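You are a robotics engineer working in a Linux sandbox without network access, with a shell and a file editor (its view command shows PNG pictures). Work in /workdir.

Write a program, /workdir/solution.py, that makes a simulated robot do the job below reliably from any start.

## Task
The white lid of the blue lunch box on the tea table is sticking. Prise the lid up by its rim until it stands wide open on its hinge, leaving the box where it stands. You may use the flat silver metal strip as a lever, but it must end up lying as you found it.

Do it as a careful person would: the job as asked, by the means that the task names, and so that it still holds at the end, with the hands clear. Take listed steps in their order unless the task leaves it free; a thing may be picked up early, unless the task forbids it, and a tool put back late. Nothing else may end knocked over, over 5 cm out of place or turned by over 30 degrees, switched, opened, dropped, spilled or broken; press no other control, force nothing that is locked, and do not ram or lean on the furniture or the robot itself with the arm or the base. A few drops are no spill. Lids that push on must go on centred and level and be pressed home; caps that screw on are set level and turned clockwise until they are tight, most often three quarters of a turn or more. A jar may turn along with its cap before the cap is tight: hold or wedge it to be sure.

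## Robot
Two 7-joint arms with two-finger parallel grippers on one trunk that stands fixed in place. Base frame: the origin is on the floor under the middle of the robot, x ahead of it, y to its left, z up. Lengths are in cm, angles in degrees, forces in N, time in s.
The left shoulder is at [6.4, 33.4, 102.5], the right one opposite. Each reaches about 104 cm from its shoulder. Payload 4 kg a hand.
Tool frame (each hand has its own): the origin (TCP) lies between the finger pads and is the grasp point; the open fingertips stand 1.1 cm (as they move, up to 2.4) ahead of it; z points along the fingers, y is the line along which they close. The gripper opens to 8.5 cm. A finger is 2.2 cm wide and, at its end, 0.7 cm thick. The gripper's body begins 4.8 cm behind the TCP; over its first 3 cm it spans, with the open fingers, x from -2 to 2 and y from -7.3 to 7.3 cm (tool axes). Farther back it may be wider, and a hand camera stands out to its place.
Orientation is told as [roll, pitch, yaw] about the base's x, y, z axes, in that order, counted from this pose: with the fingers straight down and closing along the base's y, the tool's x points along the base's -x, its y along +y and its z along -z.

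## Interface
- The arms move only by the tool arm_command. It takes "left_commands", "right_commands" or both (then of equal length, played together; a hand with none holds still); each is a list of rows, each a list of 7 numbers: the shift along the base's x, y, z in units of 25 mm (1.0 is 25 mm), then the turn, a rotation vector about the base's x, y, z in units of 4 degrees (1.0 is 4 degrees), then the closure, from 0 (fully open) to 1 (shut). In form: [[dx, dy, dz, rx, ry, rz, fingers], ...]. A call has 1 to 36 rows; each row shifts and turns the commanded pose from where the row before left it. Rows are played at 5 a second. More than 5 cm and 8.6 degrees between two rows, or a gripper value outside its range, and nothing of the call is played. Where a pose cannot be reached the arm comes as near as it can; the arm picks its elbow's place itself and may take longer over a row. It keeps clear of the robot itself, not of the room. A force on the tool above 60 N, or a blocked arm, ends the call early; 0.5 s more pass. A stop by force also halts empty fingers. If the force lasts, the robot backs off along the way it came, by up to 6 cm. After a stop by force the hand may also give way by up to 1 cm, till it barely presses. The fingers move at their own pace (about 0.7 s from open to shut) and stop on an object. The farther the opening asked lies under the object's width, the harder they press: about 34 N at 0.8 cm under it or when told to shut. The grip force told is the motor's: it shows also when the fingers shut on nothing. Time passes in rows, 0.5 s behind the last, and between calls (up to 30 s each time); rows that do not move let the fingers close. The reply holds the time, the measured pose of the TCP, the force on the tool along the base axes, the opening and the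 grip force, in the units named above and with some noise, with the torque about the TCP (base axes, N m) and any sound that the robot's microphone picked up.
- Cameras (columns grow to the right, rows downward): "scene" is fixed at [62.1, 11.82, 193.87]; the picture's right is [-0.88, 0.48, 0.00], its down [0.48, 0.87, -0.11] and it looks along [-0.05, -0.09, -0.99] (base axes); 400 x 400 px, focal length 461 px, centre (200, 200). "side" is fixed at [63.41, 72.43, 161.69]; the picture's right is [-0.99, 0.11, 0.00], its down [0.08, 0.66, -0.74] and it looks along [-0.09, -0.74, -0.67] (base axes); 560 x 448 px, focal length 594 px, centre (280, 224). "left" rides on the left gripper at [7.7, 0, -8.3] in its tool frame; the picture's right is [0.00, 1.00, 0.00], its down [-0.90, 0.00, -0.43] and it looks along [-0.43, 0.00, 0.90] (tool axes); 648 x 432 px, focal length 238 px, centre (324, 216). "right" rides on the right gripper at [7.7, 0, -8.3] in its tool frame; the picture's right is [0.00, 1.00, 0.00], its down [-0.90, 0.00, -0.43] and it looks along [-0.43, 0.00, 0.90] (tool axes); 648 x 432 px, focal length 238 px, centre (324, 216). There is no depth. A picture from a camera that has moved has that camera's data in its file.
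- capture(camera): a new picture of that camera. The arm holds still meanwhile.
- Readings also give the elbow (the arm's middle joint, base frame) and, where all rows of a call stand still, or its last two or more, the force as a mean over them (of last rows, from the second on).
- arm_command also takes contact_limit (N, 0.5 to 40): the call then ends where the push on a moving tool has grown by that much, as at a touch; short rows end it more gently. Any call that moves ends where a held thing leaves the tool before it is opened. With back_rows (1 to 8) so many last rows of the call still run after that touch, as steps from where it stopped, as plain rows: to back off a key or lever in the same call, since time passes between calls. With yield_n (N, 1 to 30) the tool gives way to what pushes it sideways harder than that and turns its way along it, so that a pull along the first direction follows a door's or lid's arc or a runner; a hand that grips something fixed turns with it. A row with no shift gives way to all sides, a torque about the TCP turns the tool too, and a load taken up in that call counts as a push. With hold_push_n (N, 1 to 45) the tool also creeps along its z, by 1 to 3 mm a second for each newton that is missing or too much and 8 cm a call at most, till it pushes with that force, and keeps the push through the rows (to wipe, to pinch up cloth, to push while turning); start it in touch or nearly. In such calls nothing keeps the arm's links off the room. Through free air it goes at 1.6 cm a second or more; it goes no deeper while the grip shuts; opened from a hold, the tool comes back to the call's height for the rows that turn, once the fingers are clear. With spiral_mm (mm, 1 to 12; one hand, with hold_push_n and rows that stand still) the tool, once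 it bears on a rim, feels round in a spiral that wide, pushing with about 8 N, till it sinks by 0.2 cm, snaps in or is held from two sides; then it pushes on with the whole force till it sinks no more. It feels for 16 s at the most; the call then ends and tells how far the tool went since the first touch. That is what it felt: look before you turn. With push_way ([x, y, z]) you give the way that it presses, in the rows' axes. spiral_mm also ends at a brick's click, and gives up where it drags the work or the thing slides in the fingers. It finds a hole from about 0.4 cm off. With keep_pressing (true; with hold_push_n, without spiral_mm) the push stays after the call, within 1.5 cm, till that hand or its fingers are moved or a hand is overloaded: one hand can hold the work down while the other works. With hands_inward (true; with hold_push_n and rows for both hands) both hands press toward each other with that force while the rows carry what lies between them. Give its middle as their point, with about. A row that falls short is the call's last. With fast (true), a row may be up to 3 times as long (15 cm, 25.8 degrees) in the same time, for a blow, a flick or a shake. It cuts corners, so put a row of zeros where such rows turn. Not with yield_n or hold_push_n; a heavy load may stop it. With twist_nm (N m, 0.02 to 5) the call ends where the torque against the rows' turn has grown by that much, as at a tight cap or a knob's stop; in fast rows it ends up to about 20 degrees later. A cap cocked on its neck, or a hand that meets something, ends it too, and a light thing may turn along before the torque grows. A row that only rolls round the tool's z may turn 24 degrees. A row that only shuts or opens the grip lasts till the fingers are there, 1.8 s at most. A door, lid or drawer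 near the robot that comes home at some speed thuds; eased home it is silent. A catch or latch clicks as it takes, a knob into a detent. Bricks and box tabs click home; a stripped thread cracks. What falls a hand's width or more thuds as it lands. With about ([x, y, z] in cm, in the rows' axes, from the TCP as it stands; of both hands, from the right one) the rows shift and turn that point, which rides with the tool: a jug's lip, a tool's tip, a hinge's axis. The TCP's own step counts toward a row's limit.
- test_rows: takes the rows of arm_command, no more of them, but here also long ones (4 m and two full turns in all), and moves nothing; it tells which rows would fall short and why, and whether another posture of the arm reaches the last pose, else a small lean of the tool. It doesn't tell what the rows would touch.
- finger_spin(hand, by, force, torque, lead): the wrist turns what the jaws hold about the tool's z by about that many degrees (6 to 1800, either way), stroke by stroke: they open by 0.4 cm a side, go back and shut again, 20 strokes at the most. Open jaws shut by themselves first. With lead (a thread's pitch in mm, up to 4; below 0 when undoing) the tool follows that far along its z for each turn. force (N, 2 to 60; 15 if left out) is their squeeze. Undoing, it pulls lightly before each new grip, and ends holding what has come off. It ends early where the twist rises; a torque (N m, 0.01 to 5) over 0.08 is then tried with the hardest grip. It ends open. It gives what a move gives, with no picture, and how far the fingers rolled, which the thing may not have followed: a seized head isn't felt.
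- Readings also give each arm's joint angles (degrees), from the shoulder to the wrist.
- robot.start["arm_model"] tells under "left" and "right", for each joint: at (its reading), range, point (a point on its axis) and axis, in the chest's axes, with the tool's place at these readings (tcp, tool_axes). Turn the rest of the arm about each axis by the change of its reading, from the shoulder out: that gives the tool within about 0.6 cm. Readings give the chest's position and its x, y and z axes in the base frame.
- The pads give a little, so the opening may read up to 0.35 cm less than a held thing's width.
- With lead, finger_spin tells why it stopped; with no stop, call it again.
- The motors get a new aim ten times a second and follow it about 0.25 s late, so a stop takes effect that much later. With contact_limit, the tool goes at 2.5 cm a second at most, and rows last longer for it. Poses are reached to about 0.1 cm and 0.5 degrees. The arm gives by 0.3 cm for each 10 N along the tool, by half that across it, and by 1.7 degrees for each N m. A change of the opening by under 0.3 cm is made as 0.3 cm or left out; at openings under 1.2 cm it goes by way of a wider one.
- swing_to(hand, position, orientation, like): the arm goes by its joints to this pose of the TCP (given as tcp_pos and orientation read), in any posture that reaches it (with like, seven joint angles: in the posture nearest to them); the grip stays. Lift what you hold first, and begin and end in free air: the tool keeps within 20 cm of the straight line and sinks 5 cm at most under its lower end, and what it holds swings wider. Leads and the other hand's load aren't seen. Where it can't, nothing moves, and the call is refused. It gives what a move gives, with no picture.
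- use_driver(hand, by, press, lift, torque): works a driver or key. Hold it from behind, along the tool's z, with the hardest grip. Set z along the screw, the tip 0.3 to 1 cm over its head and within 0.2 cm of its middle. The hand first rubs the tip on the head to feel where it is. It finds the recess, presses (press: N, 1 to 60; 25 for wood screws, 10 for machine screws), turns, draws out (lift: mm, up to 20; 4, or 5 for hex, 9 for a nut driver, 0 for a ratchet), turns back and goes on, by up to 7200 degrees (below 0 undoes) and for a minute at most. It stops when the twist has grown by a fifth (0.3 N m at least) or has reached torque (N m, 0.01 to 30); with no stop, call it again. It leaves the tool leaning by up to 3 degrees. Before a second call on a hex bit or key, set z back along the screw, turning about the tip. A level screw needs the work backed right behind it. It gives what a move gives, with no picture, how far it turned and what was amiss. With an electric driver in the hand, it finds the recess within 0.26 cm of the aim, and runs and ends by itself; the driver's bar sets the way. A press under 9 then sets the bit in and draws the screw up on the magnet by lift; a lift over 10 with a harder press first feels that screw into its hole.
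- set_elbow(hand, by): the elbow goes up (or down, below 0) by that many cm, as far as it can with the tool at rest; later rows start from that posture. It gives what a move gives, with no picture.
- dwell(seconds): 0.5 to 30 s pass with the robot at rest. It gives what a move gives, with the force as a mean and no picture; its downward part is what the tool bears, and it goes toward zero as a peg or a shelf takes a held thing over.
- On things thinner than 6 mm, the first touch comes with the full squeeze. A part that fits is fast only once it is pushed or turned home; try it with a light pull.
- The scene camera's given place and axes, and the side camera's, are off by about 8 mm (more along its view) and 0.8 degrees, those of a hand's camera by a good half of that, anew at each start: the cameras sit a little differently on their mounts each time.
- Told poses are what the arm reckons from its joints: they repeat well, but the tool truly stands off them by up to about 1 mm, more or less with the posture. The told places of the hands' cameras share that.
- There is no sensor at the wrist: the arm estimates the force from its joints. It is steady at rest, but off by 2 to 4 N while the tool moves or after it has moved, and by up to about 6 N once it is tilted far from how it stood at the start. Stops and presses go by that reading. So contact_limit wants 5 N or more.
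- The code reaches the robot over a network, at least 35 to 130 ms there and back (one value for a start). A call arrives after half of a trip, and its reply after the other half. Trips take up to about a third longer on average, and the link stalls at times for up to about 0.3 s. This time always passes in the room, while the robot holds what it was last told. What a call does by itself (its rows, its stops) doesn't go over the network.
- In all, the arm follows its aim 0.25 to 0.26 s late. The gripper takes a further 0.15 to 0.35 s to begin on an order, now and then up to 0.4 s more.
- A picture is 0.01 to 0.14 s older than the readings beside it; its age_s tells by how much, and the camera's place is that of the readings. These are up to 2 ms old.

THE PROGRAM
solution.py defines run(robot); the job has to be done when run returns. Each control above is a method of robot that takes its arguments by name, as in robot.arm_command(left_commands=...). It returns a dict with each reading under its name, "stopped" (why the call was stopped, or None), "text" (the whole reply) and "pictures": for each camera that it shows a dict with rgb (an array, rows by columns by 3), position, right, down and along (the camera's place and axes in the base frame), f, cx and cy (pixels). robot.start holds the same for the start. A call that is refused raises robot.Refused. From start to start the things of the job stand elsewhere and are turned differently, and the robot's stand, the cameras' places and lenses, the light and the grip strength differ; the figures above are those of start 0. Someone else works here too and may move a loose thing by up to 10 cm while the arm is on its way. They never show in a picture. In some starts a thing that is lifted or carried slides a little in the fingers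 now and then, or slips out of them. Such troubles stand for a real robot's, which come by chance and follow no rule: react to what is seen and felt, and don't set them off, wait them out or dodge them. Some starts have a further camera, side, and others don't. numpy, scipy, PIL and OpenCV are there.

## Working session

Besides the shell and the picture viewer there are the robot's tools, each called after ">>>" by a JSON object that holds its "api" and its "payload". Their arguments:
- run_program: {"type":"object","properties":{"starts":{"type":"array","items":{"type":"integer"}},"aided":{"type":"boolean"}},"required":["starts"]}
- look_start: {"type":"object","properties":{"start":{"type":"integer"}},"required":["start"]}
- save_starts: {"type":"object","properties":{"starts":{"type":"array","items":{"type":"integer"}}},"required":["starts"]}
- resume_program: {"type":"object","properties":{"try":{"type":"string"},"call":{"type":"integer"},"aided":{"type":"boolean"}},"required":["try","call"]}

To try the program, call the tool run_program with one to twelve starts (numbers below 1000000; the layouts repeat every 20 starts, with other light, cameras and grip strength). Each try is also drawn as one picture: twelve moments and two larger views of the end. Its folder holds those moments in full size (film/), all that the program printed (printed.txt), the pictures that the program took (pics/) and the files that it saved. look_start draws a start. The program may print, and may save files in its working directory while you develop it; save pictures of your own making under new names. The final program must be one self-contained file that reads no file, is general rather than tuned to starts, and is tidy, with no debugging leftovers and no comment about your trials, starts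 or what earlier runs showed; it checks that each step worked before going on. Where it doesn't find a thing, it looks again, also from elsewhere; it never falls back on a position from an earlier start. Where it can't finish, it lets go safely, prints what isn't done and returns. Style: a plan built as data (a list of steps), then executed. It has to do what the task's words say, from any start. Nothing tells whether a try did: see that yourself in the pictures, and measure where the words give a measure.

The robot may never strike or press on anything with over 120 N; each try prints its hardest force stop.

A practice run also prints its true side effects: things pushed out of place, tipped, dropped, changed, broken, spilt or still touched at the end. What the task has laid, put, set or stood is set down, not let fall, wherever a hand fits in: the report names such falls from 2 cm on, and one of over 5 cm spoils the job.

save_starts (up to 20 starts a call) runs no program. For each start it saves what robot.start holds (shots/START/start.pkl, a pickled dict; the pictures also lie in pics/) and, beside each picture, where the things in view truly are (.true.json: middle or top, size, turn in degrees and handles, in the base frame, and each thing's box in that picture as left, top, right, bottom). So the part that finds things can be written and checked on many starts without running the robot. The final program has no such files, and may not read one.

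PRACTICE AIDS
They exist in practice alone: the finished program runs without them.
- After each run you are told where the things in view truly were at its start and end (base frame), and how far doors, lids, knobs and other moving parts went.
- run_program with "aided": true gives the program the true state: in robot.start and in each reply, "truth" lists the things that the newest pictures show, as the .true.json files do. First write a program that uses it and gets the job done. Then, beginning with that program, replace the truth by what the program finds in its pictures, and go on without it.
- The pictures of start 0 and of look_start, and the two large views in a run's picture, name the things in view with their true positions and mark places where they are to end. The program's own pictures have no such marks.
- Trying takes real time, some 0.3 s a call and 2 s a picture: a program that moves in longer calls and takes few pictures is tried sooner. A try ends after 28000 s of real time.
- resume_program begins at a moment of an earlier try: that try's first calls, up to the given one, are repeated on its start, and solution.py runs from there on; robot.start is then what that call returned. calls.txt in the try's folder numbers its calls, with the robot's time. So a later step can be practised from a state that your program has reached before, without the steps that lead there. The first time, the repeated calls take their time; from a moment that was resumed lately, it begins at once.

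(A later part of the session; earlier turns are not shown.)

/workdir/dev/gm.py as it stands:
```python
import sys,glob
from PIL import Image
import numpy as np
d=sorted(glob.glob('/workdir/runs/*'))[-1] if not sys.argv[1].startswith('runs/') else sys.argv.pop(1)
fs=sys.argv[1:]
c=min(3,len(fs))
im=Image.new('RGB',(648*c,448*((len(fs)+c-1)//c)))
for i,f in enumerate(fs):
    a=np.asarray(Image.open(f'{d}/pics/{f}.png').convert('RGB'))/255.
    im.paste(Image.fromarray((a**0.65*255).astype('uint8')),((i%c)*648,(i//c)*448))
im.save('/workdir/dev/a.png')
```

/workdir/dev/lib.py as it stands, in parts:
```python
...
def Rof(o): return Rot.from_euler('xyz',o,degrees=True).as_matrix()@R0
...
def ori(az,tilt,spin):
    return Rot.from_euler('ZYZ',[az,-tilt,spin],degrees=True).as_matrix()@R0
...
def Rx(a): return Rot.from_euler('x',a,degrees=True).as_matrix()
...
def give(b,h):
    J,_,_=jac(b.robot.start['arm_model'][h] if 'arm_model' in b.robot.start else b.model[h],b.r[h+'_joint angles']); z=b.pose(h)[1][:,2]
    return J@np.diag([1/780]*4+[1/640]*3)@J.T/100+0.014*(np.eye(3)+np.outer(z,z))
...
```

View /workdir/dev/a.png

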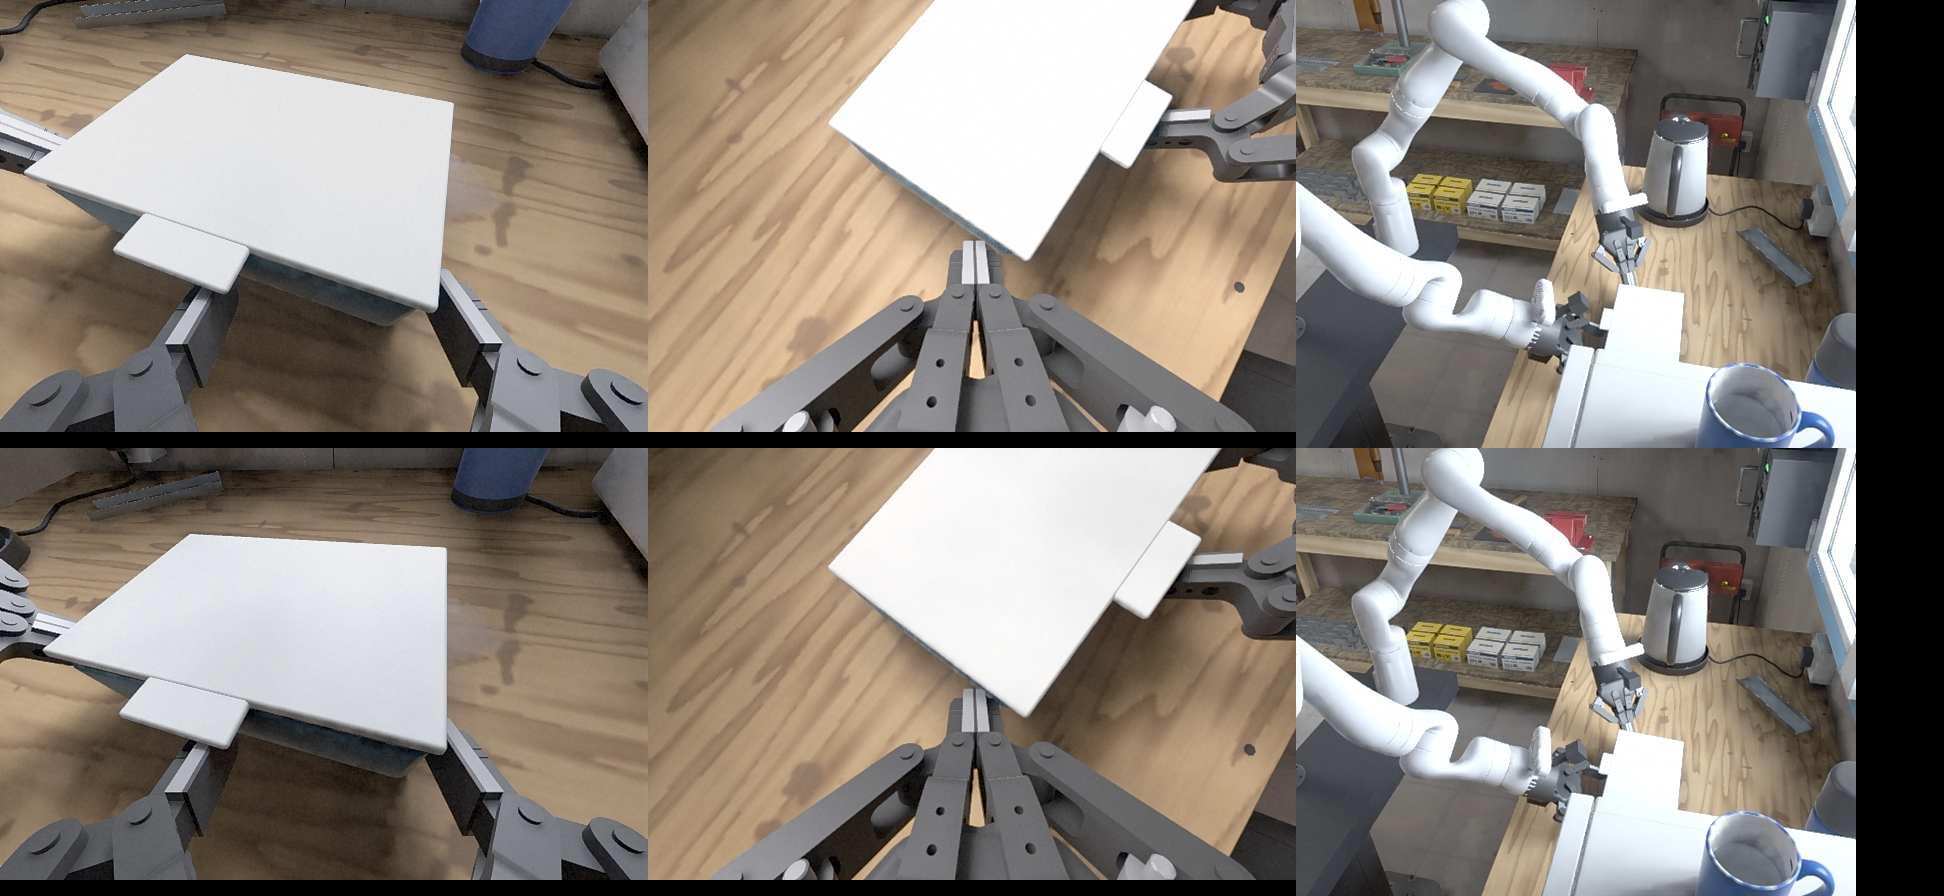

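```bash
cd /workdir; cat > dev/e17.py <<'EOF'
import pickle
def Rz(a): return Rot.from_euler('z',a,degrees=True).as_matrix()
H=('left','right')
class Arms:
    def __init__(s,robot):
        s.robot=robot; s.r=robot.start; s.model=robot.start['arm_model']; s.grip={'left':0,'right':0}; s.sync(); s.truth={}; s.upd(s.r)
    def upd(s,r):
        for t in r.get('truth',[]) or []: s.truth[t['name']]=t
        if 'left_tcp_pos' in r: s.r=r
    def pose(s,h): return np.array(s.r[h+'_tcp_pos']),Rof(s.r[h+'_orientation'])
    def sync(s): s.aim={h:s.pose(h) for h in H}
    def go(s,step=3,ast=7,still=2,tag='',opts={},**legs):
        rows={h:[] for h in legs}
        for i in range(len(next(iter(legs.values())))):
            d={h:(np.array(legs[h][i][0])-s.aim[h][0],Rot.from_matrix(legs[h][i][1]@s.aim[h][1].T).as_rotvec(degrees=True)) for h in legs}
            n=int(np.ceil(max(1,*[max(np.linalg.norm(a)/step,np.linalg.norm(v)/ast) for a,v in d.values()])))
            for h,(a,v) in d.items():
                rows[h]+=[[*map(float,a/n/2.5),*map(float,v/n/4),s.grip[h]]]*n; s.aim[h]=(np.array(legs[h][i][0],float),legs[h][i][1])
        for h in legs: rows[h]+=[[0]*6+[s.grip[h]]]*still
        for i in range(0,len(rows[h]),36):
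            r=s.robot.arm_command(**{h+'_commands':rows[h][i:i+36] for h in legs},**opts); s.upd(r)
            if r['stopped']: break
        print(tag,'t',r['t'],*[f"{h[0]} err {(s.pose(h)[0]-s.aim[h][0]).round(2)} {np.degrees(Rot.from_matrix(s.pose(h)[1]@s.aim[h][1].T).magnitude()):.1f} p {r[h+'_tcp_pos']} F {r[h+'_ft_force']} J567 {r[h+'_joint angles'][4:]}" for h in H],r['right_wrist_torque'],r['stopped'] or '',[l for l in r['text'].split('\n') if not l.startswith(('t:','left_','right_','chest','stop','left j','right j'))] or '')
        if r['stopped']: s.sync()
        return r
    def cap(s,*cs):
        for c in cs: s.upd(s.robot.capture(camera=c))
        l=s.truth.get('lunch box lid'); b=s.truth.get('lunch box')
        print('   TRUTH lid',l and (l['now'],l['pivot'],l['axis']),'box',b and (b['centre'],b['yaw'],b['tilt']))
def run(robot):
    a=Arms(robot); N=26
    def frame():
        lid=a.truth['lunch box lid']; pv=np.array(lid['pivot']); yaw=np.degrees(np.arctan2(-lid['axis'][0],lid['axis'][1]))
        M=Rz(yaw); return pv-M@[12.6,0,4.8],M
    O,M=frame()
    RL0=ori(-55,35,180); RR0=ori(19,58,180)
    def L(d,R=RL0): return (O+M@(np.array([2.3,9.5,3.6])+d-R@[1.1,.6,2.4]),M@R)
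    def Rr(d,R=RR0): return (O+M@(np.array([2.3,-9.5,3.9])+d-R@[1.1,4.26,1.1]),M@R)
    a.grip['left']=1
    a.go(left=[([42,24,120],ori(0,15,90))],right=[([42,-20,120],ori(0,15,-90))],tag='turn1'); a.cap('left','right')
    a.go(left=[([50,24,114],ori(-30,30,179)),L([0,2,12])],right=[([48,-16,114],ori(10,40,-179)),Rr([-5,-1,12])],tag='hover'); a.cap('left','right','scene')
    O,M=frame()
    a.go(left=[L([0,1.5,3])],right=[Rr([-4,-.8,3])],tag='low'); a.cap('left','right')
    O,M=frame()
    a.go(left=[L([0,1,0]),L([0,.8,0]),L([0,0,0])],right=[Rr([-4,-.8,0]),Rr([0,-.8,0]),Rr([0,0,0])],step=.7,tag='in')
    for n in (8,18,N):
        F={'left':M@[0,-n,-.45*n],'right':M@[0,n,0]}
        r=a.go(**{h:[(a.pose(h)[0]+give(a,h)@F[h],a.aim[h][1])] for h in H},step=.4,tag='sq')
    a.cap('right')
    p0={h:a.pose(h)[0] for h in H}
    p,R=a.aim['right']; w=R@[1.1,5.3,1.1]; Q=M@Rx(10)@M.T
    a.go(right=[(p+w-Q@w,Q@R)],ast=1,still=3,tag='roll'); print('  dev',a.pose('left')[0]-p0['left'],a.pose('right')[0]-p0['right']-(w-Q@w)); a.cap('right')
    if a.truth['lunch box lid']['now']<1: return
    a.go(**{h:[(a.pose(h)[0],a.aim[h][1])] for h in H},step=.4,tag='ease')
    p,R=a.aim['right']
    a.go(left=[L([0,2,0])],right=[(p+M@[0,-.5,0],R)],step=.5,tag='apart'); 
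    def arc(th):
        t=np.radians(th); f=np.radians(max(th,32)); Lg=np.interp(th,[10,40],[1.5,2.4])
        q=np.array([12.6-14.4*np.cos(t)+.2*np.sin(t)+Lg*np.cos(f),-1.9,4.8+14.4*np.sin(t)+.2*np.cos(t)-Lg*np.sin(f)])
        return (O+M@(q-RR0@[1.1,-4.26,1.1]),M@RR0)
    a.go(left=[L([0,4,4]),L([-3,6,8]),L([-6,8,12])],right=[arc(12),arc(20),arc(28)],step=1,ast=3,tag='lift'); a.cap('right','left')
    for ths in ((36,44,52,60),(68,76,84,92),(100,106),(112,116)):
        a.go(right=[arc(t) for t in ths],step=1,tag='swing'); a.cap('right')
    p,R=a.aim['right']
    a.go(right=[(p+M@[-4,0,1],R),(p+M@[-18,0,6],R)],tag='back'); a.cap('right','left','scene')
    robot.dwell(seconds=3); a.cap('right')
EOF
cat dev/lib.py dev/e17.py > solution.py
```

```text
(no output)
```

>>> {"api": "run_program", "payload": {"starts": [8], "aided": true}}

```text
start 8: the program ran to its end; ended at 48 s after 36 calls; force stops 0; side effects: none; picture: runs/022_start8/film.png
truly, at the start (base frame, cm): lunch box lid middle [68.8, 6.0, 93.2], turned to -0.0 degrees (shut 0.0, open 120.0); short track offcut middle [87.2, 9.5, 88.6], turned -86.0 degrees; microwave door middle [62.6, -36.4, 102.1], turned to 0.0 degrees (shut 0.0, open 100.0)
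truly, at the end (base frame, cm): lunch box lid middle [80.1, 6.5, 99.3], turned to 100.4 degrees (shut 0.0, open 120.0); short track offcut middle [87.2, 9.5, 88.6], turned -86.0 degrees; lunch box middle [72.2, 5.6, 90.4], turned -83.0 degrees; kettle switch middle [61.1, 46.3, 91.8], turned to 0.0 degrees (shut 0.0, open 14.0); kettle middle [70.8, 48.7, 99.4], turned -90.0 degrees; kettle lid middle [70.9, 51.5, 109.5], turned to -0.0 degrees (shut 0.0, open 82.0); kettle base middle [70.8, 51.8, 89.1], turned -90.0 degrees; flask cup middle [95.7, -9.3, 111.2], turned 0.0 degrees; vacuum flask middle [95.7, -9.3, 100.6], turned 0.0 degrees; mug middle [81.8, -30.0, 119.7], turned 0.0 degrees; microwave door middle [62.6, -36.4, 102.1], turned to 0.0 degrees (shut 0.0, open 100.0); microwave plug middle [102.0, -11.0, 94.5], turned -90.0 degrees; microwave cord middle [96.8, -18.7, 89.3]
truly, parts that move: lunch box lid turns from 0 (shut) to 120 (open) degrees: -0 at the start, -0 to 100.4 on the way, 100.4 at the end; microwave door turns from 0 (shut) to 100 (open) degrees: 0 at the start, 0 to 0 on the way, 0 at the end; kettle switch turns from 0 (shut) to 14 (open) degrees: 0 at the start, 0 to 0 on the way, 0 at the end; kettle lid turns from 0 (shut) to 82 (open) degrees: -0 at the start, -0 to -0 on the way, -0 at the end; microwave power dial turns from 0 (shut) to 180 (open) degrees: 180 at the start, 180 to 180 on the way, 180 at the end; microwave turntable turns from 0 (shut) to 90 (open) degrees: 0 at the start, 0 to 0 on the way, 0 at the end
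26.1 l err [0.16 0.15 0.07] 0.2 p [64.47, 17.62, 92.63] F [-0.7, 2.2, 1.4] J567 [-46.8, 39.4, 88.0] r err [ 0.04 -0.2  -0.08] 0.2 p [62.03, 0.15, 92.29] F [0.4, -0.1, -1.7] J567 [148.5, 48.8, -151.2] [-0.17, -0.01, -0.21]  
apart t 28.1 l err [0.14 0.08 0.07] 0.2 p [64.43, 19.79, 93.01] F [-0.5, -1.0, 0.7] J567 [-47.4, 41.9, 90.3] r err [ 0.02 -0.09 -0.03] 0.1 p [62.01, -0.24, 92.34] F [-0.4, 1.7, -0.8] J567 [149.3, 48.8, -151.4] [-0.3, -0.04, -0.02]  
lift t 32.5 l err [0.12 0.03 0.08] 0.2 p [58.41, 25.74, 105.02] F [-0.1, -1.5, 1.1] J567 [-39.8, 58.6, 84.6] r err [-0.02 -0.09 -0.02] 0.2 p [64.44, -0.51, 98.29] F [-0.9, 2.8, -0.5] J567 [126.4, 32.7, -128.6] [-0.35, -0.19, -0.23]  
   TRUTH lid (26.6, [76.1, 6.2, 92.8], [-0.03, 1.0, 0.0]) box ([69.7, 6.0, 90.4], -88.0, 0)
swing t 35.3 l err [0.13 0.02 0.06] 0.2 p [58.42, 25.73, 105.0] F [-0.2, -1.3, 1.1] J567 [-39.8, 58.6, 84.6] r err [-0.02 -0.06 -0.01] 0.3 p [69.51, -0.48, 102.93] F [-0.6, 1.5, -0.4] J567 [110.1, 22.0, -110.4] [-0.21, -0.04, -0.05]  
   TRUTH lid (54.5, [76.7, 6.3, 92.8], [-0.05, 1.0, 0.0]) box ([70.3, 5.9, 90.4], -87.0, 0)
swing t 38.0 l err [0.13 0.02 0.06] 0.2 p [58.42, 25.73, 105.0] F [-0.2, -1.3, 1.2] J567 [-39.8, 58.6, 84.6] r err [ 0.01 -0.11 -0.01] 0.3 p [75.98, -0.53, 104.43] F [-0.6, 1.9, -0.4] J567 [89.0, 16.4, -86.6] [-0.21, -0.09, -0.18]  
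   TRUTH lid (76.9, [78.6, 6.3, 92.8], [-0.12, 0.99, 0.0]) box ([72.2, 5.6, 90.4], -83.0, 0)
swing t 40.0 l err [0.13 0.02 0.07] 0.2 p [58.42, 25.73, 105.01] F [-0.1, -1.2, 1.2] J567 [-39.8, 58.6, 84.6] r err [ 0.02 -0.13 -0.04] 0.3 p [78.87, -0.55, 103.89] F [-0.6, 1.9, 0.0] J567 [83.4, 16.7, -78.3] [-0.3, -0.14, -0.21]  
   TRUTH lid (90.1, [78.6, 6.3, 92.8], [-0.12, 0.99, 0.0]) box ([72.2, 5.6, 90.4], -83.0, 0)
swing t 41.7 l err [0.13 0.02 0.07] 0.2 p [58.42, 25.73, 105.01] F [-0.3, -1.3, 1.3] J567 [-39.8, 58.5, 84.6] r err [-0.05 -0.12  0.  ] 0.3 p [80.74, -0.54, 103.15] F [1.6, 1.6, 0.6] J567 [81.1, 16.9, -74.2] [-0.21, 0.09, 0.0]  
   TRUTH lid (100.4, [78.6, 6.3, 92.8], [-0.12, 0.99, 0.0]) box ([72.2, 5.6, 90.4], -83.0, 0)
back t 44.2 l err [0.13 0.02 0.06] 0.2 p [58.42, 25.73, 105.0] F [0.1, -1.1, 1.0] J567 [-39.8, 58.5, 84.6] r err [-0.02 -0.1  -0.03] 0.3 p [62.77, -0.52, 109.12] F [0.4, 1.6, 0.3] J567 [89.6, 21.3, -96.0] [-0.24, 0.05, -0.11]  
   TRUTH lid (100.4, [78.6, 6.3, 92.8], [-0.12, 0.99, 0.0]) box ([72.2, 5.6, 90.4], -83.0, 0)
   TRUTH lid (100.4, [78.6, 6.3, 92.8], [-0.12, 0.99, 0.0]) box ([72.2, 5.6, 90.4], -83.0, 0)
```

```bash
cd /workdir; d=$(ls -d runs/* | tail -1); cut -c1-260 $d/printed.txt | head -16; python3 dev/gm.py $(ls $d/pics/*.png | xargs -n1 basename | sed 's/.png//' | tail -12)
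```

```text
turn1 t 3.6 l err [ 0.08  0.08 -0.01] 0.2 p [42.08, 24.08, 119.99] F [-0.2, -1.2, 1.9] J567 [4.4, 85.5, 73.0] r err [-0.06 -0.04 -0.04] 0.2 p [41.94, -20.04, 119.96] F [-0.3, 1.4, 0.0] J567 [6.2, 85.9, 65.8] [-0.24, 0.04, -0.03]  
   TRUTH lid (-0.0, [75.4, 6.0, 92.8], [0.0, 1.0, 0.0]) box ([69.0, 6.0, 90.4], -90.0, 0)
hover t 9.2 l err [ 0.09  0.06 -0.02] 0.2 p [64.38, 19.77, 104.92] F [-0.7, -0.1, 2.1] J567 [-39.0, 57.4, 75.7] r err [-0.03 -0.09 -0.  ] 0.1 p [57.25, -1.06, 103.55] F [-0.4, 0.5, -0.7] J567 [115.6, 27.6, -126.8] [-0.2, -0.06, 0.0]  
   TRUTH lid (-0.0, [75.4, 6.0, 92.8], [0.0, 1.0, 0.0]) box ([69.0, 6.0, 90.4], -90.0, 0)
low t 11.4 l err [0.06 0.09 0.04] 0.2 p [64.35, 19.3, 95.98] F [0.0, -0.6, 1.2] J567 [-44.7, 45.1, 85.8] r err [ 0.   -0.09 -0.01] 0.1 p [58.28, -0.86, 94.54] F [-0.1, 2.4, -0.1] J567 [135.8, 40.8, -145.5] [-0.36, 0.02, -0.1]  
   TRUTH lid (-0.0, [75.4, 6.0, 92.8], [0.0, 1.0, 0.0]) box ([69.0, 6.0, 90.4], -90.0, 0)
in t 15.2 l err [0.09 0.11 0.01] 0.2 p [64.38, 17.82, 92.95] F [0.2, 0.1, 1.2] J567 [-46.9, 40.2, 88.2] r err [ 0.01 -0.05 -0.01] 0.2 p [62.29, -0.02, 91.54] F [0.6, 1.7, -0.8] J567 [140.2, 40.7, -145.8] [-0.27, -0.03, -0.01]  
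sq t 16.6 l err [0.27 0.61 0.15] 0.5 p [64.38, 17.6, 92.81] F [1.0, 4.9, 3.6] J567 [-47.1, 39.1, 87.9] r err [ 0.13 -0.58 -0.09] 0.6 p [62.16, 0.19, 91.56] F [0.7, -3.9, -0.7] J567 [138.4, 41.0, -145.1] [-0.3, 0.0, -0.15]  
sq t 18.4 l err [0.59 1.78 0.6 ] 1.8 p [64.35, 17.51, 92.77] F [-1.0, 19.1, 10.7] J567 [-47.3, 37.2, 87.4] r err [ 0.54 -1.67 -0.18] 2.0 p [62.11, 0.3, 91.62] F [0.0, -15.2, -1.9] J567 [135.4, 41.9, -144.1] [-0.12, -0.12, -0.47]  
sq t 20.0 l err [0.89 2.7  0.92] 2.6 p [64.34, 17.5, 92.75] F [-0.3, 28.3, 14.8] J567 [-47.4, 36.1, 87.1] r err [ 0.82 -2.53 -0.24] 3.1 p [62.08, 0.35, 91.73] F [1.0, -24.9, -1.1] J567 [133.0, 42.4, -143.2] [-0.06, -0.14, -0.71]  
   TRUTH lid (-0.0, [75.2, 5.9, 92.9], [0.02, 1.0, -0.01]) box ([68.8, 6.0, 90.5], -91.0, 1)
roll t 23.4 l err [0.86 2.67 0.73] 2.6 p [64.31, 17.47, 92.56] F [0.5, 27.5, 12.1] J567 [-47.4, 35.9, 87.1] r err [ 0.73 -2.53 -0.39] 3.3 p [61.99, 0.35, 92.37] F [-1.4, -25.5, -1.6] J567 [144.9, 47.5, -155.7] [-0.44, -0.2, -0.79]  
  dev [-0.03 -0.03 -0.19] [-0.09        0.00786824 -0.14981787]
   TRUTH lid (4.3, [75.2, 5.8, 93.0], [0.02, 1.0, -0.02]) box ([68.8, 5.9, 90.6], -91.0, 1)
ease t 26.1 l err [0.16 0.15 0.07] 0.2 p [64.47, 17.62, 92.63] F [-0.7, 2.2, 1.4] J567 [-46.8, 39.4, 88.0] r err [ 0.04 -0.2  -0.08] 0.2 p [62.03, 0.15, 92.29] F [0.4, -0.1, -1.7] J567 [148.5, 48.8, -151.2] [-0.17, -0.01, -0.21]  
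apart t 28.1 l err [0.14 0.08 0.07] 0.2 p [64.43, 19.79, 93.01] F [-0.5, -1.0, 0.7] J567 [-47.4, 41.9, 90.3] r err [ 0.02 -0.09 -0.03] 0.1 p [62.01, -0.24, 92.34] F [-0.4, 1.7, -0.8] J567 [149.3, 48.8, -151.4] [-0.3, -0.04, -0.02]  
```

View /workdir/dev/a.png

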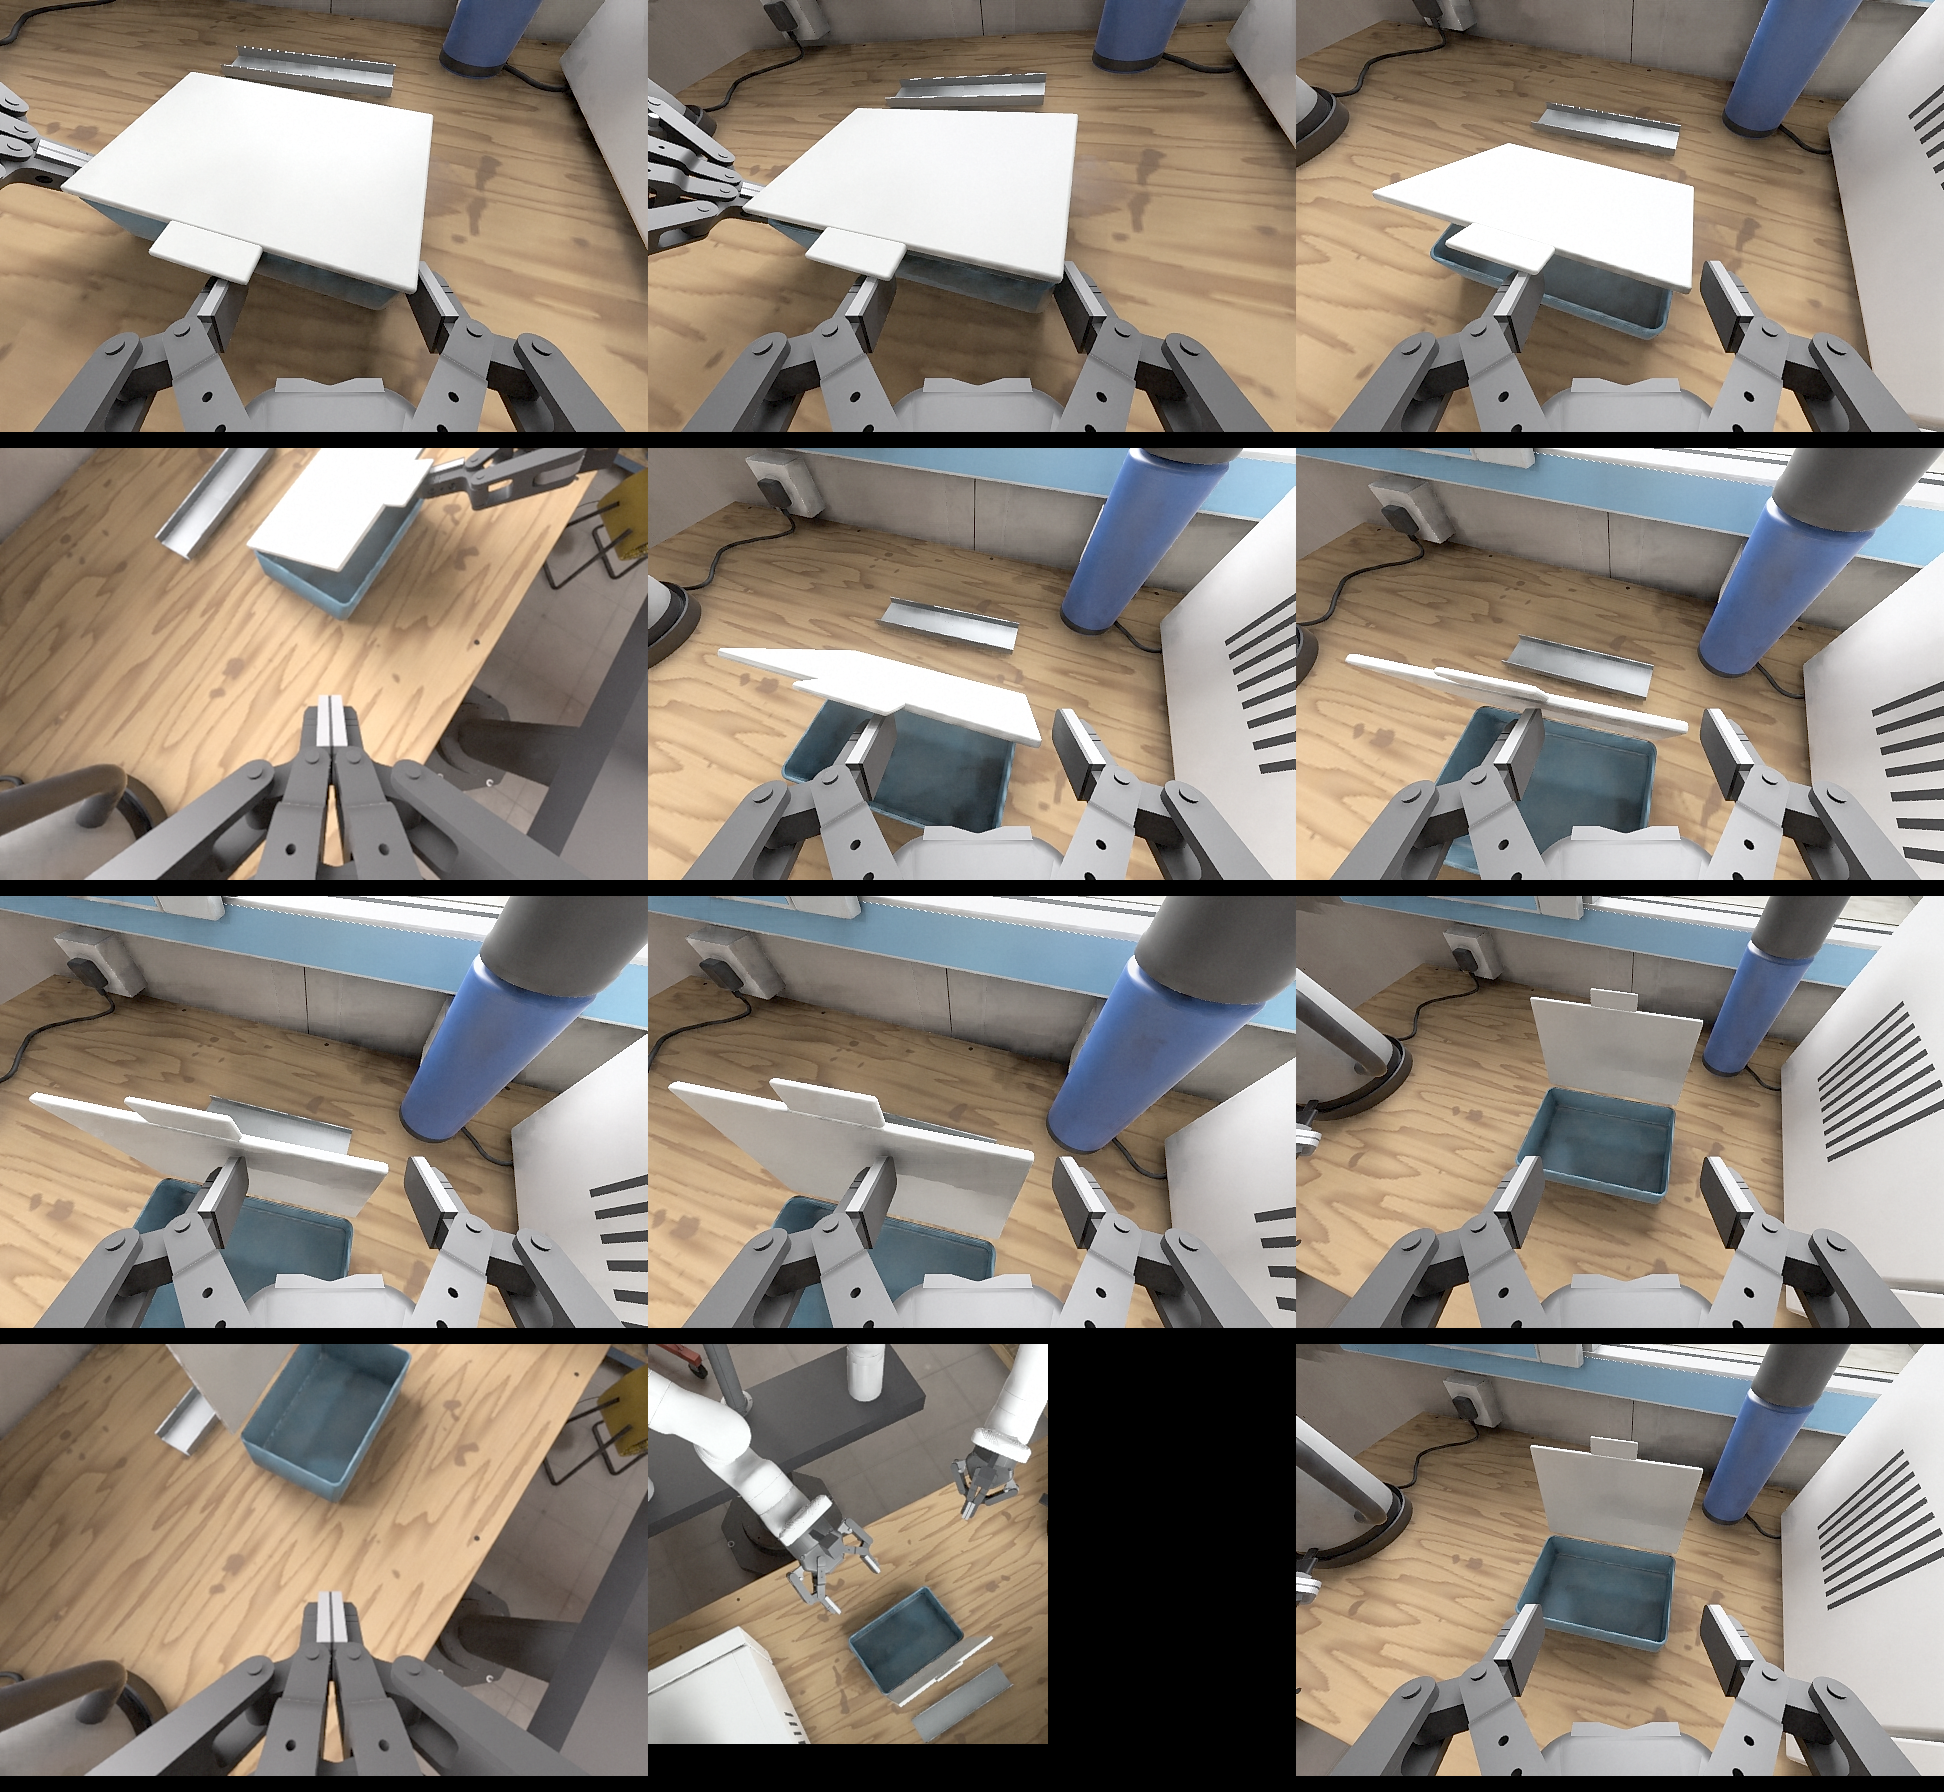

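```bash
cd /workdir; cat dev/lib.py; echo ------; cat dev/e17.py; echo -----; cat dev/geo.py; cat dev/gm.py; cat dev/crop.py; ls runs | tail -30
```

```text
import numpy as np
from scipy.spatial.transform import Rotation as Rot
R0=np.diag([-1.,1,-1])
def Rof(o): return Rot.from_euler('xyz',o,degrees=True).as_matrix()@R0
def oof(R): return Rot.from_matrix(R@R0.T).as_euler('xyz',degrees=True)
class B:
    def __init__(s,robot):
        s.robot=robot; s.r=robot.start; s.truth={}; s.upd(s.r)
    def upd(s,r):
        for t in r.get('truth',[]) or []: s.truth[t['name']]=t
        if 'left_tcp_pos' in r: s.r=r
    def pose(s,h): return np.array(s.r[h+'_tcp_pos']),Rof(s.r[h+'_orientation'])
    def show(s,h,tag=''):
        r=s.r
        extra=[l for l in r['text'].split('\n') if not l.startswith(('t:','left_','right_','chest','left joints','right joints'))]
        print(tag,'t',r['t'],h,r[h+'_tcp_pos'],r[h+'_orientation'],'F',r[h+'_ft_force'],'gap',r[h+'_finger_gap'],'J',r[h+'_joint angles'],r['stopped'],extra)
    def rows(s,h,p,R,g,step=3,ast=7):
        p0,Ra=s.pose(h)
        rv=Rot.from_matrix(R@Ra.T).as_rotvec(degrees=True); d=np.array(p)-p0
        n=int(max(1,np.ceil(np.linalg.norm(d)/step),np.ceil(np.linalg.norm(rv)/ast)))
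        return [[*map(float,d/n/2.5),*map(float,rv/n/4),g]]*n
    def move(s,h,p,R,g=0,step=3,ast=7,tag='',still=0,**kw):
        rows=s.rows(h,p,R,g,step,ast)+[[0,0,0,0,0,0,g]]*still
        for i in range(0,len(rows),36):
            r=s.robot.arm_command(**{h+'_commands':rows[i:i+36]},**kw); s.upd(r)
            if r['stopped']: break
        s.show(h,tag); return r
    def cap(s,c):
        r=s.robot.capture(camera=c); s.upd(r); return r
    def tr(s):
        l=s.truth.get('lunch box lid'); b=s.truth.get('lunch box')
        print('   TRUTH lid',l and (l['now'],l['pivot'],l['axis']),'box',b and (b['centre'],b['yaw'],b['tilt']))
def ori(az,tilt,spin):
    return Rot.from_euler('ZYZ',[az,-tilt,spin],degrees=True).as_matrix()@R0
def path(b,goals,step=3,ast=7,tag='',still=0,**kw):
    """goals: {hand:([(p,R),...],g)}"""
    allrows={}
    n=len(next(iter(goals.values()))[0])
    cur={h:b.pose(h) for h in goals}
    for h in goals: allrows[h]=[]
    for i in range(n):
        seg={}
        for h,(ps,g) in goals.items():
            p,R=ps[i]; p0,Ra=cur[h]
            seg[h]=(np.array(p)-p0,Rot.from_matrix(R@Ra.T).as_rotvec(degrees=True)); cur[h]=(np.array(p,float),R)
        m=int(max(1,*[np.ceil(np.linalg.norm(d)/step) for d,_ in seg.values()],*[np.ceil(np.linalg.norm(v)/ast) for _,v in seg.values()]))
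        for h,(d,v) in seg.items(): allrows[h]+=[[*map(float,d/m/2.5),*map(float,v/m/4),goals[h][1]]]*m
    for h in goals: allrows[h]+=[[0,0,0,0,0,0,goals[h][1]]]*still
    N=len(next(iter(allrows.values())))
    for i in range(0,N,36):
        r=b.robot.arm_command(**{h+'_commands':allrows[h][i:i+36] for h in goals},**kw); b.upd(r)
        if r['stopped']: break
    for h in goals: b.show(h,tag)
    return r
def finger_pts(R,gap=0,side=0):
    """points on the fingers' ends, relative to the TCP"""
    ahead=np.interp(gap,[0,2,4,6,8.5],[2.4,2.35,2.15,1.8,1.1])
    ys={0:[-gap/2-.7,gap/2+.7],1:[gap/2,gap/2+.7],-1:[-gap/2-.7,-gap/2]}[side]
    P=np.array([[x,y,ahead-d] for x in(-1.1,1.1) for y in ys for d in np.linspace(0,3.7,75)])
    return P@R.T
def both(b,dl,dr,gl,gr,n=1,still=3,tag='',**kw):
    L=[[*map(float,np.array(dl)/n/2.5),0,0,0,gl]]*n+[[0,0,0,0,0,0,gl]]*still
    R=[[*map(float,np.array(dr)/n/2.5),0,0,0,gr]]*n+[[0,0,0,0,0,0,gr]]*still
    r=b.robot.arm_command(left_commands=L,right_commands=R,**kw); b.upd(r)
    print(tag,'L',r['left_tcp_pos'],r['left_ft_force'],'R',r['right_tcp_pos'],r['right_ft_force'],r['right_finger_gap'],r['right_grip_force'],r['stopped'],[l for l in r['text'].split('\n') if not l.startswith(('t:','left','right','chest'))])
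    return r
def Ry(a): return Rot.from_euler('y',a,degrees=True).as_matrix()
def Rx(a): return Rot.from_euler('x',a,degrees=True).as_matrix()
def tip_pts(R):
    d=np.linspace(0,3.5,141)
    P=[[x,y,z-t] for (ax,ay,z) in ((1.1,.6,2.4),(.75,1.27,1.75),(.75,1.0,2.15)) for x in(-ax,ax) for y in(-ay,ay) for t in d]
    return np.array(P)@R.T
def jac(model,q):
    """joint axes/points and tcp (chest axes) at readings q"""
    ax=np.array(model['axis'],float); pt=np.array(model['point'],float); tcp=np.array(model['tcp'],float)
    for i in range(7):
        M=Rot.from_rotvec(ax[i]/np.linalg.norm(ax[i])*np.radians(q[i]-model['at'][i])).as_matrix()
        ax[i+1:]=ax[i+1:]@M.T; pt[i+1:]=(pt[i+1:]-pt[i])@M.T+pt[i]; tcp=M@(tcp-pt[i])+pt[i]
    return np.cross(ax,tcp-pt).T,ax.T,tcp
def give(b,h):
    J,_,_=jac(b.robot.start['arm_model'][h] if 'arm_model' in b.robot.start else b.model[h],b.r[h+'_joint angles']); z=b.pose(h)[1][:,2]
    return J@np.diag([1/780]*4+[1/640]*3)@J.T/100+0.014*(np.eye(3)+np.outer(z,z))
def st(b,tag=''):
    r=b.r
    print(tag,'L',r['left_tcp_pos'],r['left_ft_force'],'R',r['right_tcp_pos'],r['right_orientation'],r['right_ft_force'],r['right_wrist_torque'],r['right_finger_gap'],r['stopped'],[l for l in r['text'].split('\n') if not l.startswith(('t:','left','right','chest','stop'))])
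------
import pickle
def Rz(a): return Rot.from_euler('z',a,degrees=True).as_matrix()
H=('left','right')
class Arms:
    def __init__(s,robot):
        s.robot=robot; s.r=robot.start; s.model=robot.start['arm_model']; s.grip={'left':0,'right':0}; s.sync(); s.truth={}; s.upd(s.r)
    def upd(s,r):
        for t in r.get('truth',[]) or []: s.truth[t['name']]=t
        if 'left_tcp_pos' in r: s.r=r
    def pose(s,h): return np.array(s.r[h+'_tcp_pos']),Rof(s.r[h+'_orientation'])
    def sync(s): s.aim={h:s.pose(h) for h in H}
    def go(s,step=3,ast=7,still=2,tag='',opts={},**legs):
        rows={h:[] for h in legs}
        for i in range(len(next(iter(legs.values())))):
            d={h:(np.array(legs[h][i][0])-s.aim[h][0],Rot.from_matrix(legs[h][i][1]@s.aim[h][1].T).as_rotvec(degrees=True)) for h in legs}
            n=int(np.ceil(max(1,*[max(np.linalg.norm(a)/step,np.linalg.norm(v)/ast) for a,v in d.values()])))
            for h,(a,v) in d.items():
                rows[h]+=[[*map(float,a/n/2.5),*map(float,v/n/4),s.grip[h]]]*n; s.aim[h]=(np.array(legs[h][i][0],float),legs[h][i][1])
        for h in legs: rows[h]+=[[0]*6+[s.grip[h]]]*still
        for i in range(0,len(rows[h]),36):
            r=s.robot.arm_command(**{h+'_commands':rows[h][i:i+36] for h in legs},**opts); s.upd(r)
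            if r['stopped']: break
        print(tag,'t',r['t'],*[f"{h[0]} err {(s.pose(h)[0]-s.aim[h][0]).round(2)} {np.degrees(Rot.from_matrix(s.pose(h)[1]@s.aim[h][1].T).magnitude()):.1f} p {r[h+'_tcp_pos']} F {r[h+'_ft_force']} J567 {r[h+'_joint angles'][4:]}" for h in H],r['right_wrist_torque'],r['stopped'] or '',[l for l in r['text'].split('\n') if not l.startswith(('t:','left_','right_','chest','stop','left j','right j'))] or '')
        if r['stopped']: s.sync()
        return r
    def cap(s,*cs):
        for c in cs: s.upd(s.robot.capture(camera=c))
        l=s.truth.get('lunch box lid'); b=s.truth.get('lunch box')
        print('   TRUTH lid',l and (l['now'],l['pivot'],l['axis']),'box',b and (b['centre'],b['yaw'],b['tilt']))
def run(robot):
    a=Arms(robot); N=26
    def frame():
        lid=a.truth['lunch box lid']; pv=np.array(lid['pivot']); yaw=np.degrees(np.arctan2(-lid['axis'][0],lid['axis'][1]))
        M=Rz(yaw); return pv-M@[12.6,0,4.8],M
    O,M=frame()
    RL0=ori(-55,35,180); RR0=ori(19,58,180)
    def L(d,R=RL0): return (O+M@(np.array([2.3,9.5,3.6])+d-R@[1.1,.6,2.4]),M@R)
    def Rr(d,R=RR0): return (O+M@(np.array([2.3,-9.5,3.9])+d-R@[1.1,4.26,1.1]),M@R)
    a.grip['left']=1
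    a.go(left=[([42,24,120],ori(0,15,90))],right=[([42,-20,120],ori(0,15,-90))],tag='turn1'); a.cap('left','right')
    a.go(left=[([50,24,114],ori(-30,30,179)),L([0,2,12])],right=[([48,-16,114],ori(10,40,-179)),Rr([-5,-1,12])],tag='hover'); a.cap('left','right','scene')
    O,M=frame()
    a.go(left=[L([0,1.5,3])],right=[Rr([-4,-.8,3])],tag='low'); a.cap('left','right')
    O,M=frame()
    a.go(left=[L([0,1,0]),L([0,.8,0]),L([0,0,0])],right=[Rr([-4,-.8,0]),Rr([0,-.8,0]),Rr([0,0,0])],step=.7,tag='in')
    for n in (8,18,N):
        F={'left':M@[0,-n,-.45*n],'right':M@[0,n,0]}
        r=a.go(**{h:[(a.pose(h)[0]+give(a,h)@F[h],a.aim[h][1])] for h in H},step=.4,tag='sq')
    a.cap('right')
    p0={h:a.pose(h)[0] for h in H}
    p,R=a.aim['right']; w=R@[1.1,5.3,1.1]; Q=M@Rx(10)@M.T
    a.go(right=[(p+w-Q@w,Q@R)],ast=1,still=3,tag='roll'); print('  dev',a.pose('left')[0]-p0['left'],a.pose('right')[0]-p0['right']-(w-Q@w)); a.cap('right')
    if a.truth['lunch box lid']['now']<1: return
    a.go(**{h:[(a.pose(h)[0],a.aim[h][1])] for h in H},step=.4,tag='ease')
    p,R=a.aim['right']
    a.go(left=[L([0,2,0])],right=[(p+M@[0,-.5,0],R)],step=.5,tag='apart'); 
    def arc(th):
        t=np.radians(th); f=np.radians(max(th,32)); Lg=np.interp(th,[10,40],[1.5,2.4])
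        q=np.array([12.6-14.4*np.cos(t)+.2*np.sin(t)+Lg*np.cos(f),-1.9,4.8+14.4*np.sin(t)+.2*np.cos(t)-Lg*np.sin(f)])
        return (O+M@(q-RR0@[1.1,-4.26,1.1]),M@RR0)
    a.go(left=[L([0,4,4]),L([-3,6,8]),L([-6,8,12])],right=[arc(12),arc(20),arc(28)],step=1,ast=3,tag='lift'); a.cap('right','left')
    for ths in ((36,44,52,60),(68,76,84,92),(100,106),(112,116)):
        a.go(right=[arc(t) for t in ths],step=1,tag='swing'); a.cap('right')
    p,R=a.aim['right']
    a.go(right=[(p+M@[-4,0,1],R),(p+M@[-18,0,6],R)],tag='back'); a.cap('right','left','scene')
    robot.dwell(seconds=3); a.cap('right')
-----
import json,numpy as np
def cam(f):
    d=json.load(open(f)); return {k:np.array(v) for k,v in d.items()}
def ray(c,u,v): return c['along']+c['right']*(u-c['cx'])/c['f']+c['down']*(v-c['cy'])/c['f']
def onz(c,u,v,z):
    d=ray(c,u,v); return c['position']+d*(z-c['position'][2])/d[2]
def proj(c,P):
    q=np.asarray(P,float)-c['position']; w=q@c['along']
    return np.stack([c['cx']+c['f']*(q@c['right'])/w,c['cy']+c['f']*(q@c['down'])/w],-1)
import sys,glob
from PIL import Image
import numpy as np
d=sorted(glob.glob('/workdir/runs/*'))[-1] if not sys.argv[1].startswith('runs/') else sys.argv.pop(1)
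fs=sys.argv[1:]
c=min(3,len(fs))
im=Image.new('RGB',(648*c,448*((len(fs)+c-1)//c)))
for i,f in enumerate(fs):
    a=np.asarray(Image.open(f'{d}/pics/{f}.png').convert('RGB'))/255.
    im.paste(Image.fromarray((a**0.65*255).astype('uint8')),((i%c)*648,(i//c)*448))
im.save('/workdir/dev/a.png')
import sys,glob
from PIL import Image
import numpy as np
a=sys.argv[1:]
d=a.pop(0) if a[0].startswith('runs/') else sorted(glob.glob('/workdir/runs/*'))[-1]
box=tuple(map(int,a[0].split(','))); z=int(a[1]); fs=a[2:]
w,h=(box[2]-box[0])*z,(box[3]-box[1])*z
c=min(max(1,1900//w),len(fs))
im=Image.new('RGB',(w*c,h*((len(fs)+c-1)//c)))
for i,f in enumerate(fs):
    x=np.asarray(Image.open(f'{d}/pics/{f}.png').convert('RGB').crop(box).resize((w,h),Image.BICUBIC))/255.
    im.paste(Image.fromarray((x**0.65*255).astype('uint8')),((i%c)*w,(i//c)*h))
im.save('/workdir/dev/a.png')
002_start0
003_start0
004_start0
005_start0
006_start0
007_start0
008_start0
009_start0
010_start0
011_start0
012_start0
013_start0
014_start0
015_start0
016_start0
016_start12
016_start14
016_start15
016_start2
016_start20
016_start28
016_start34
016_start4
016_start8
017_start12
018_start12
019_start12
020_start12
021_start12
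022_start8
```

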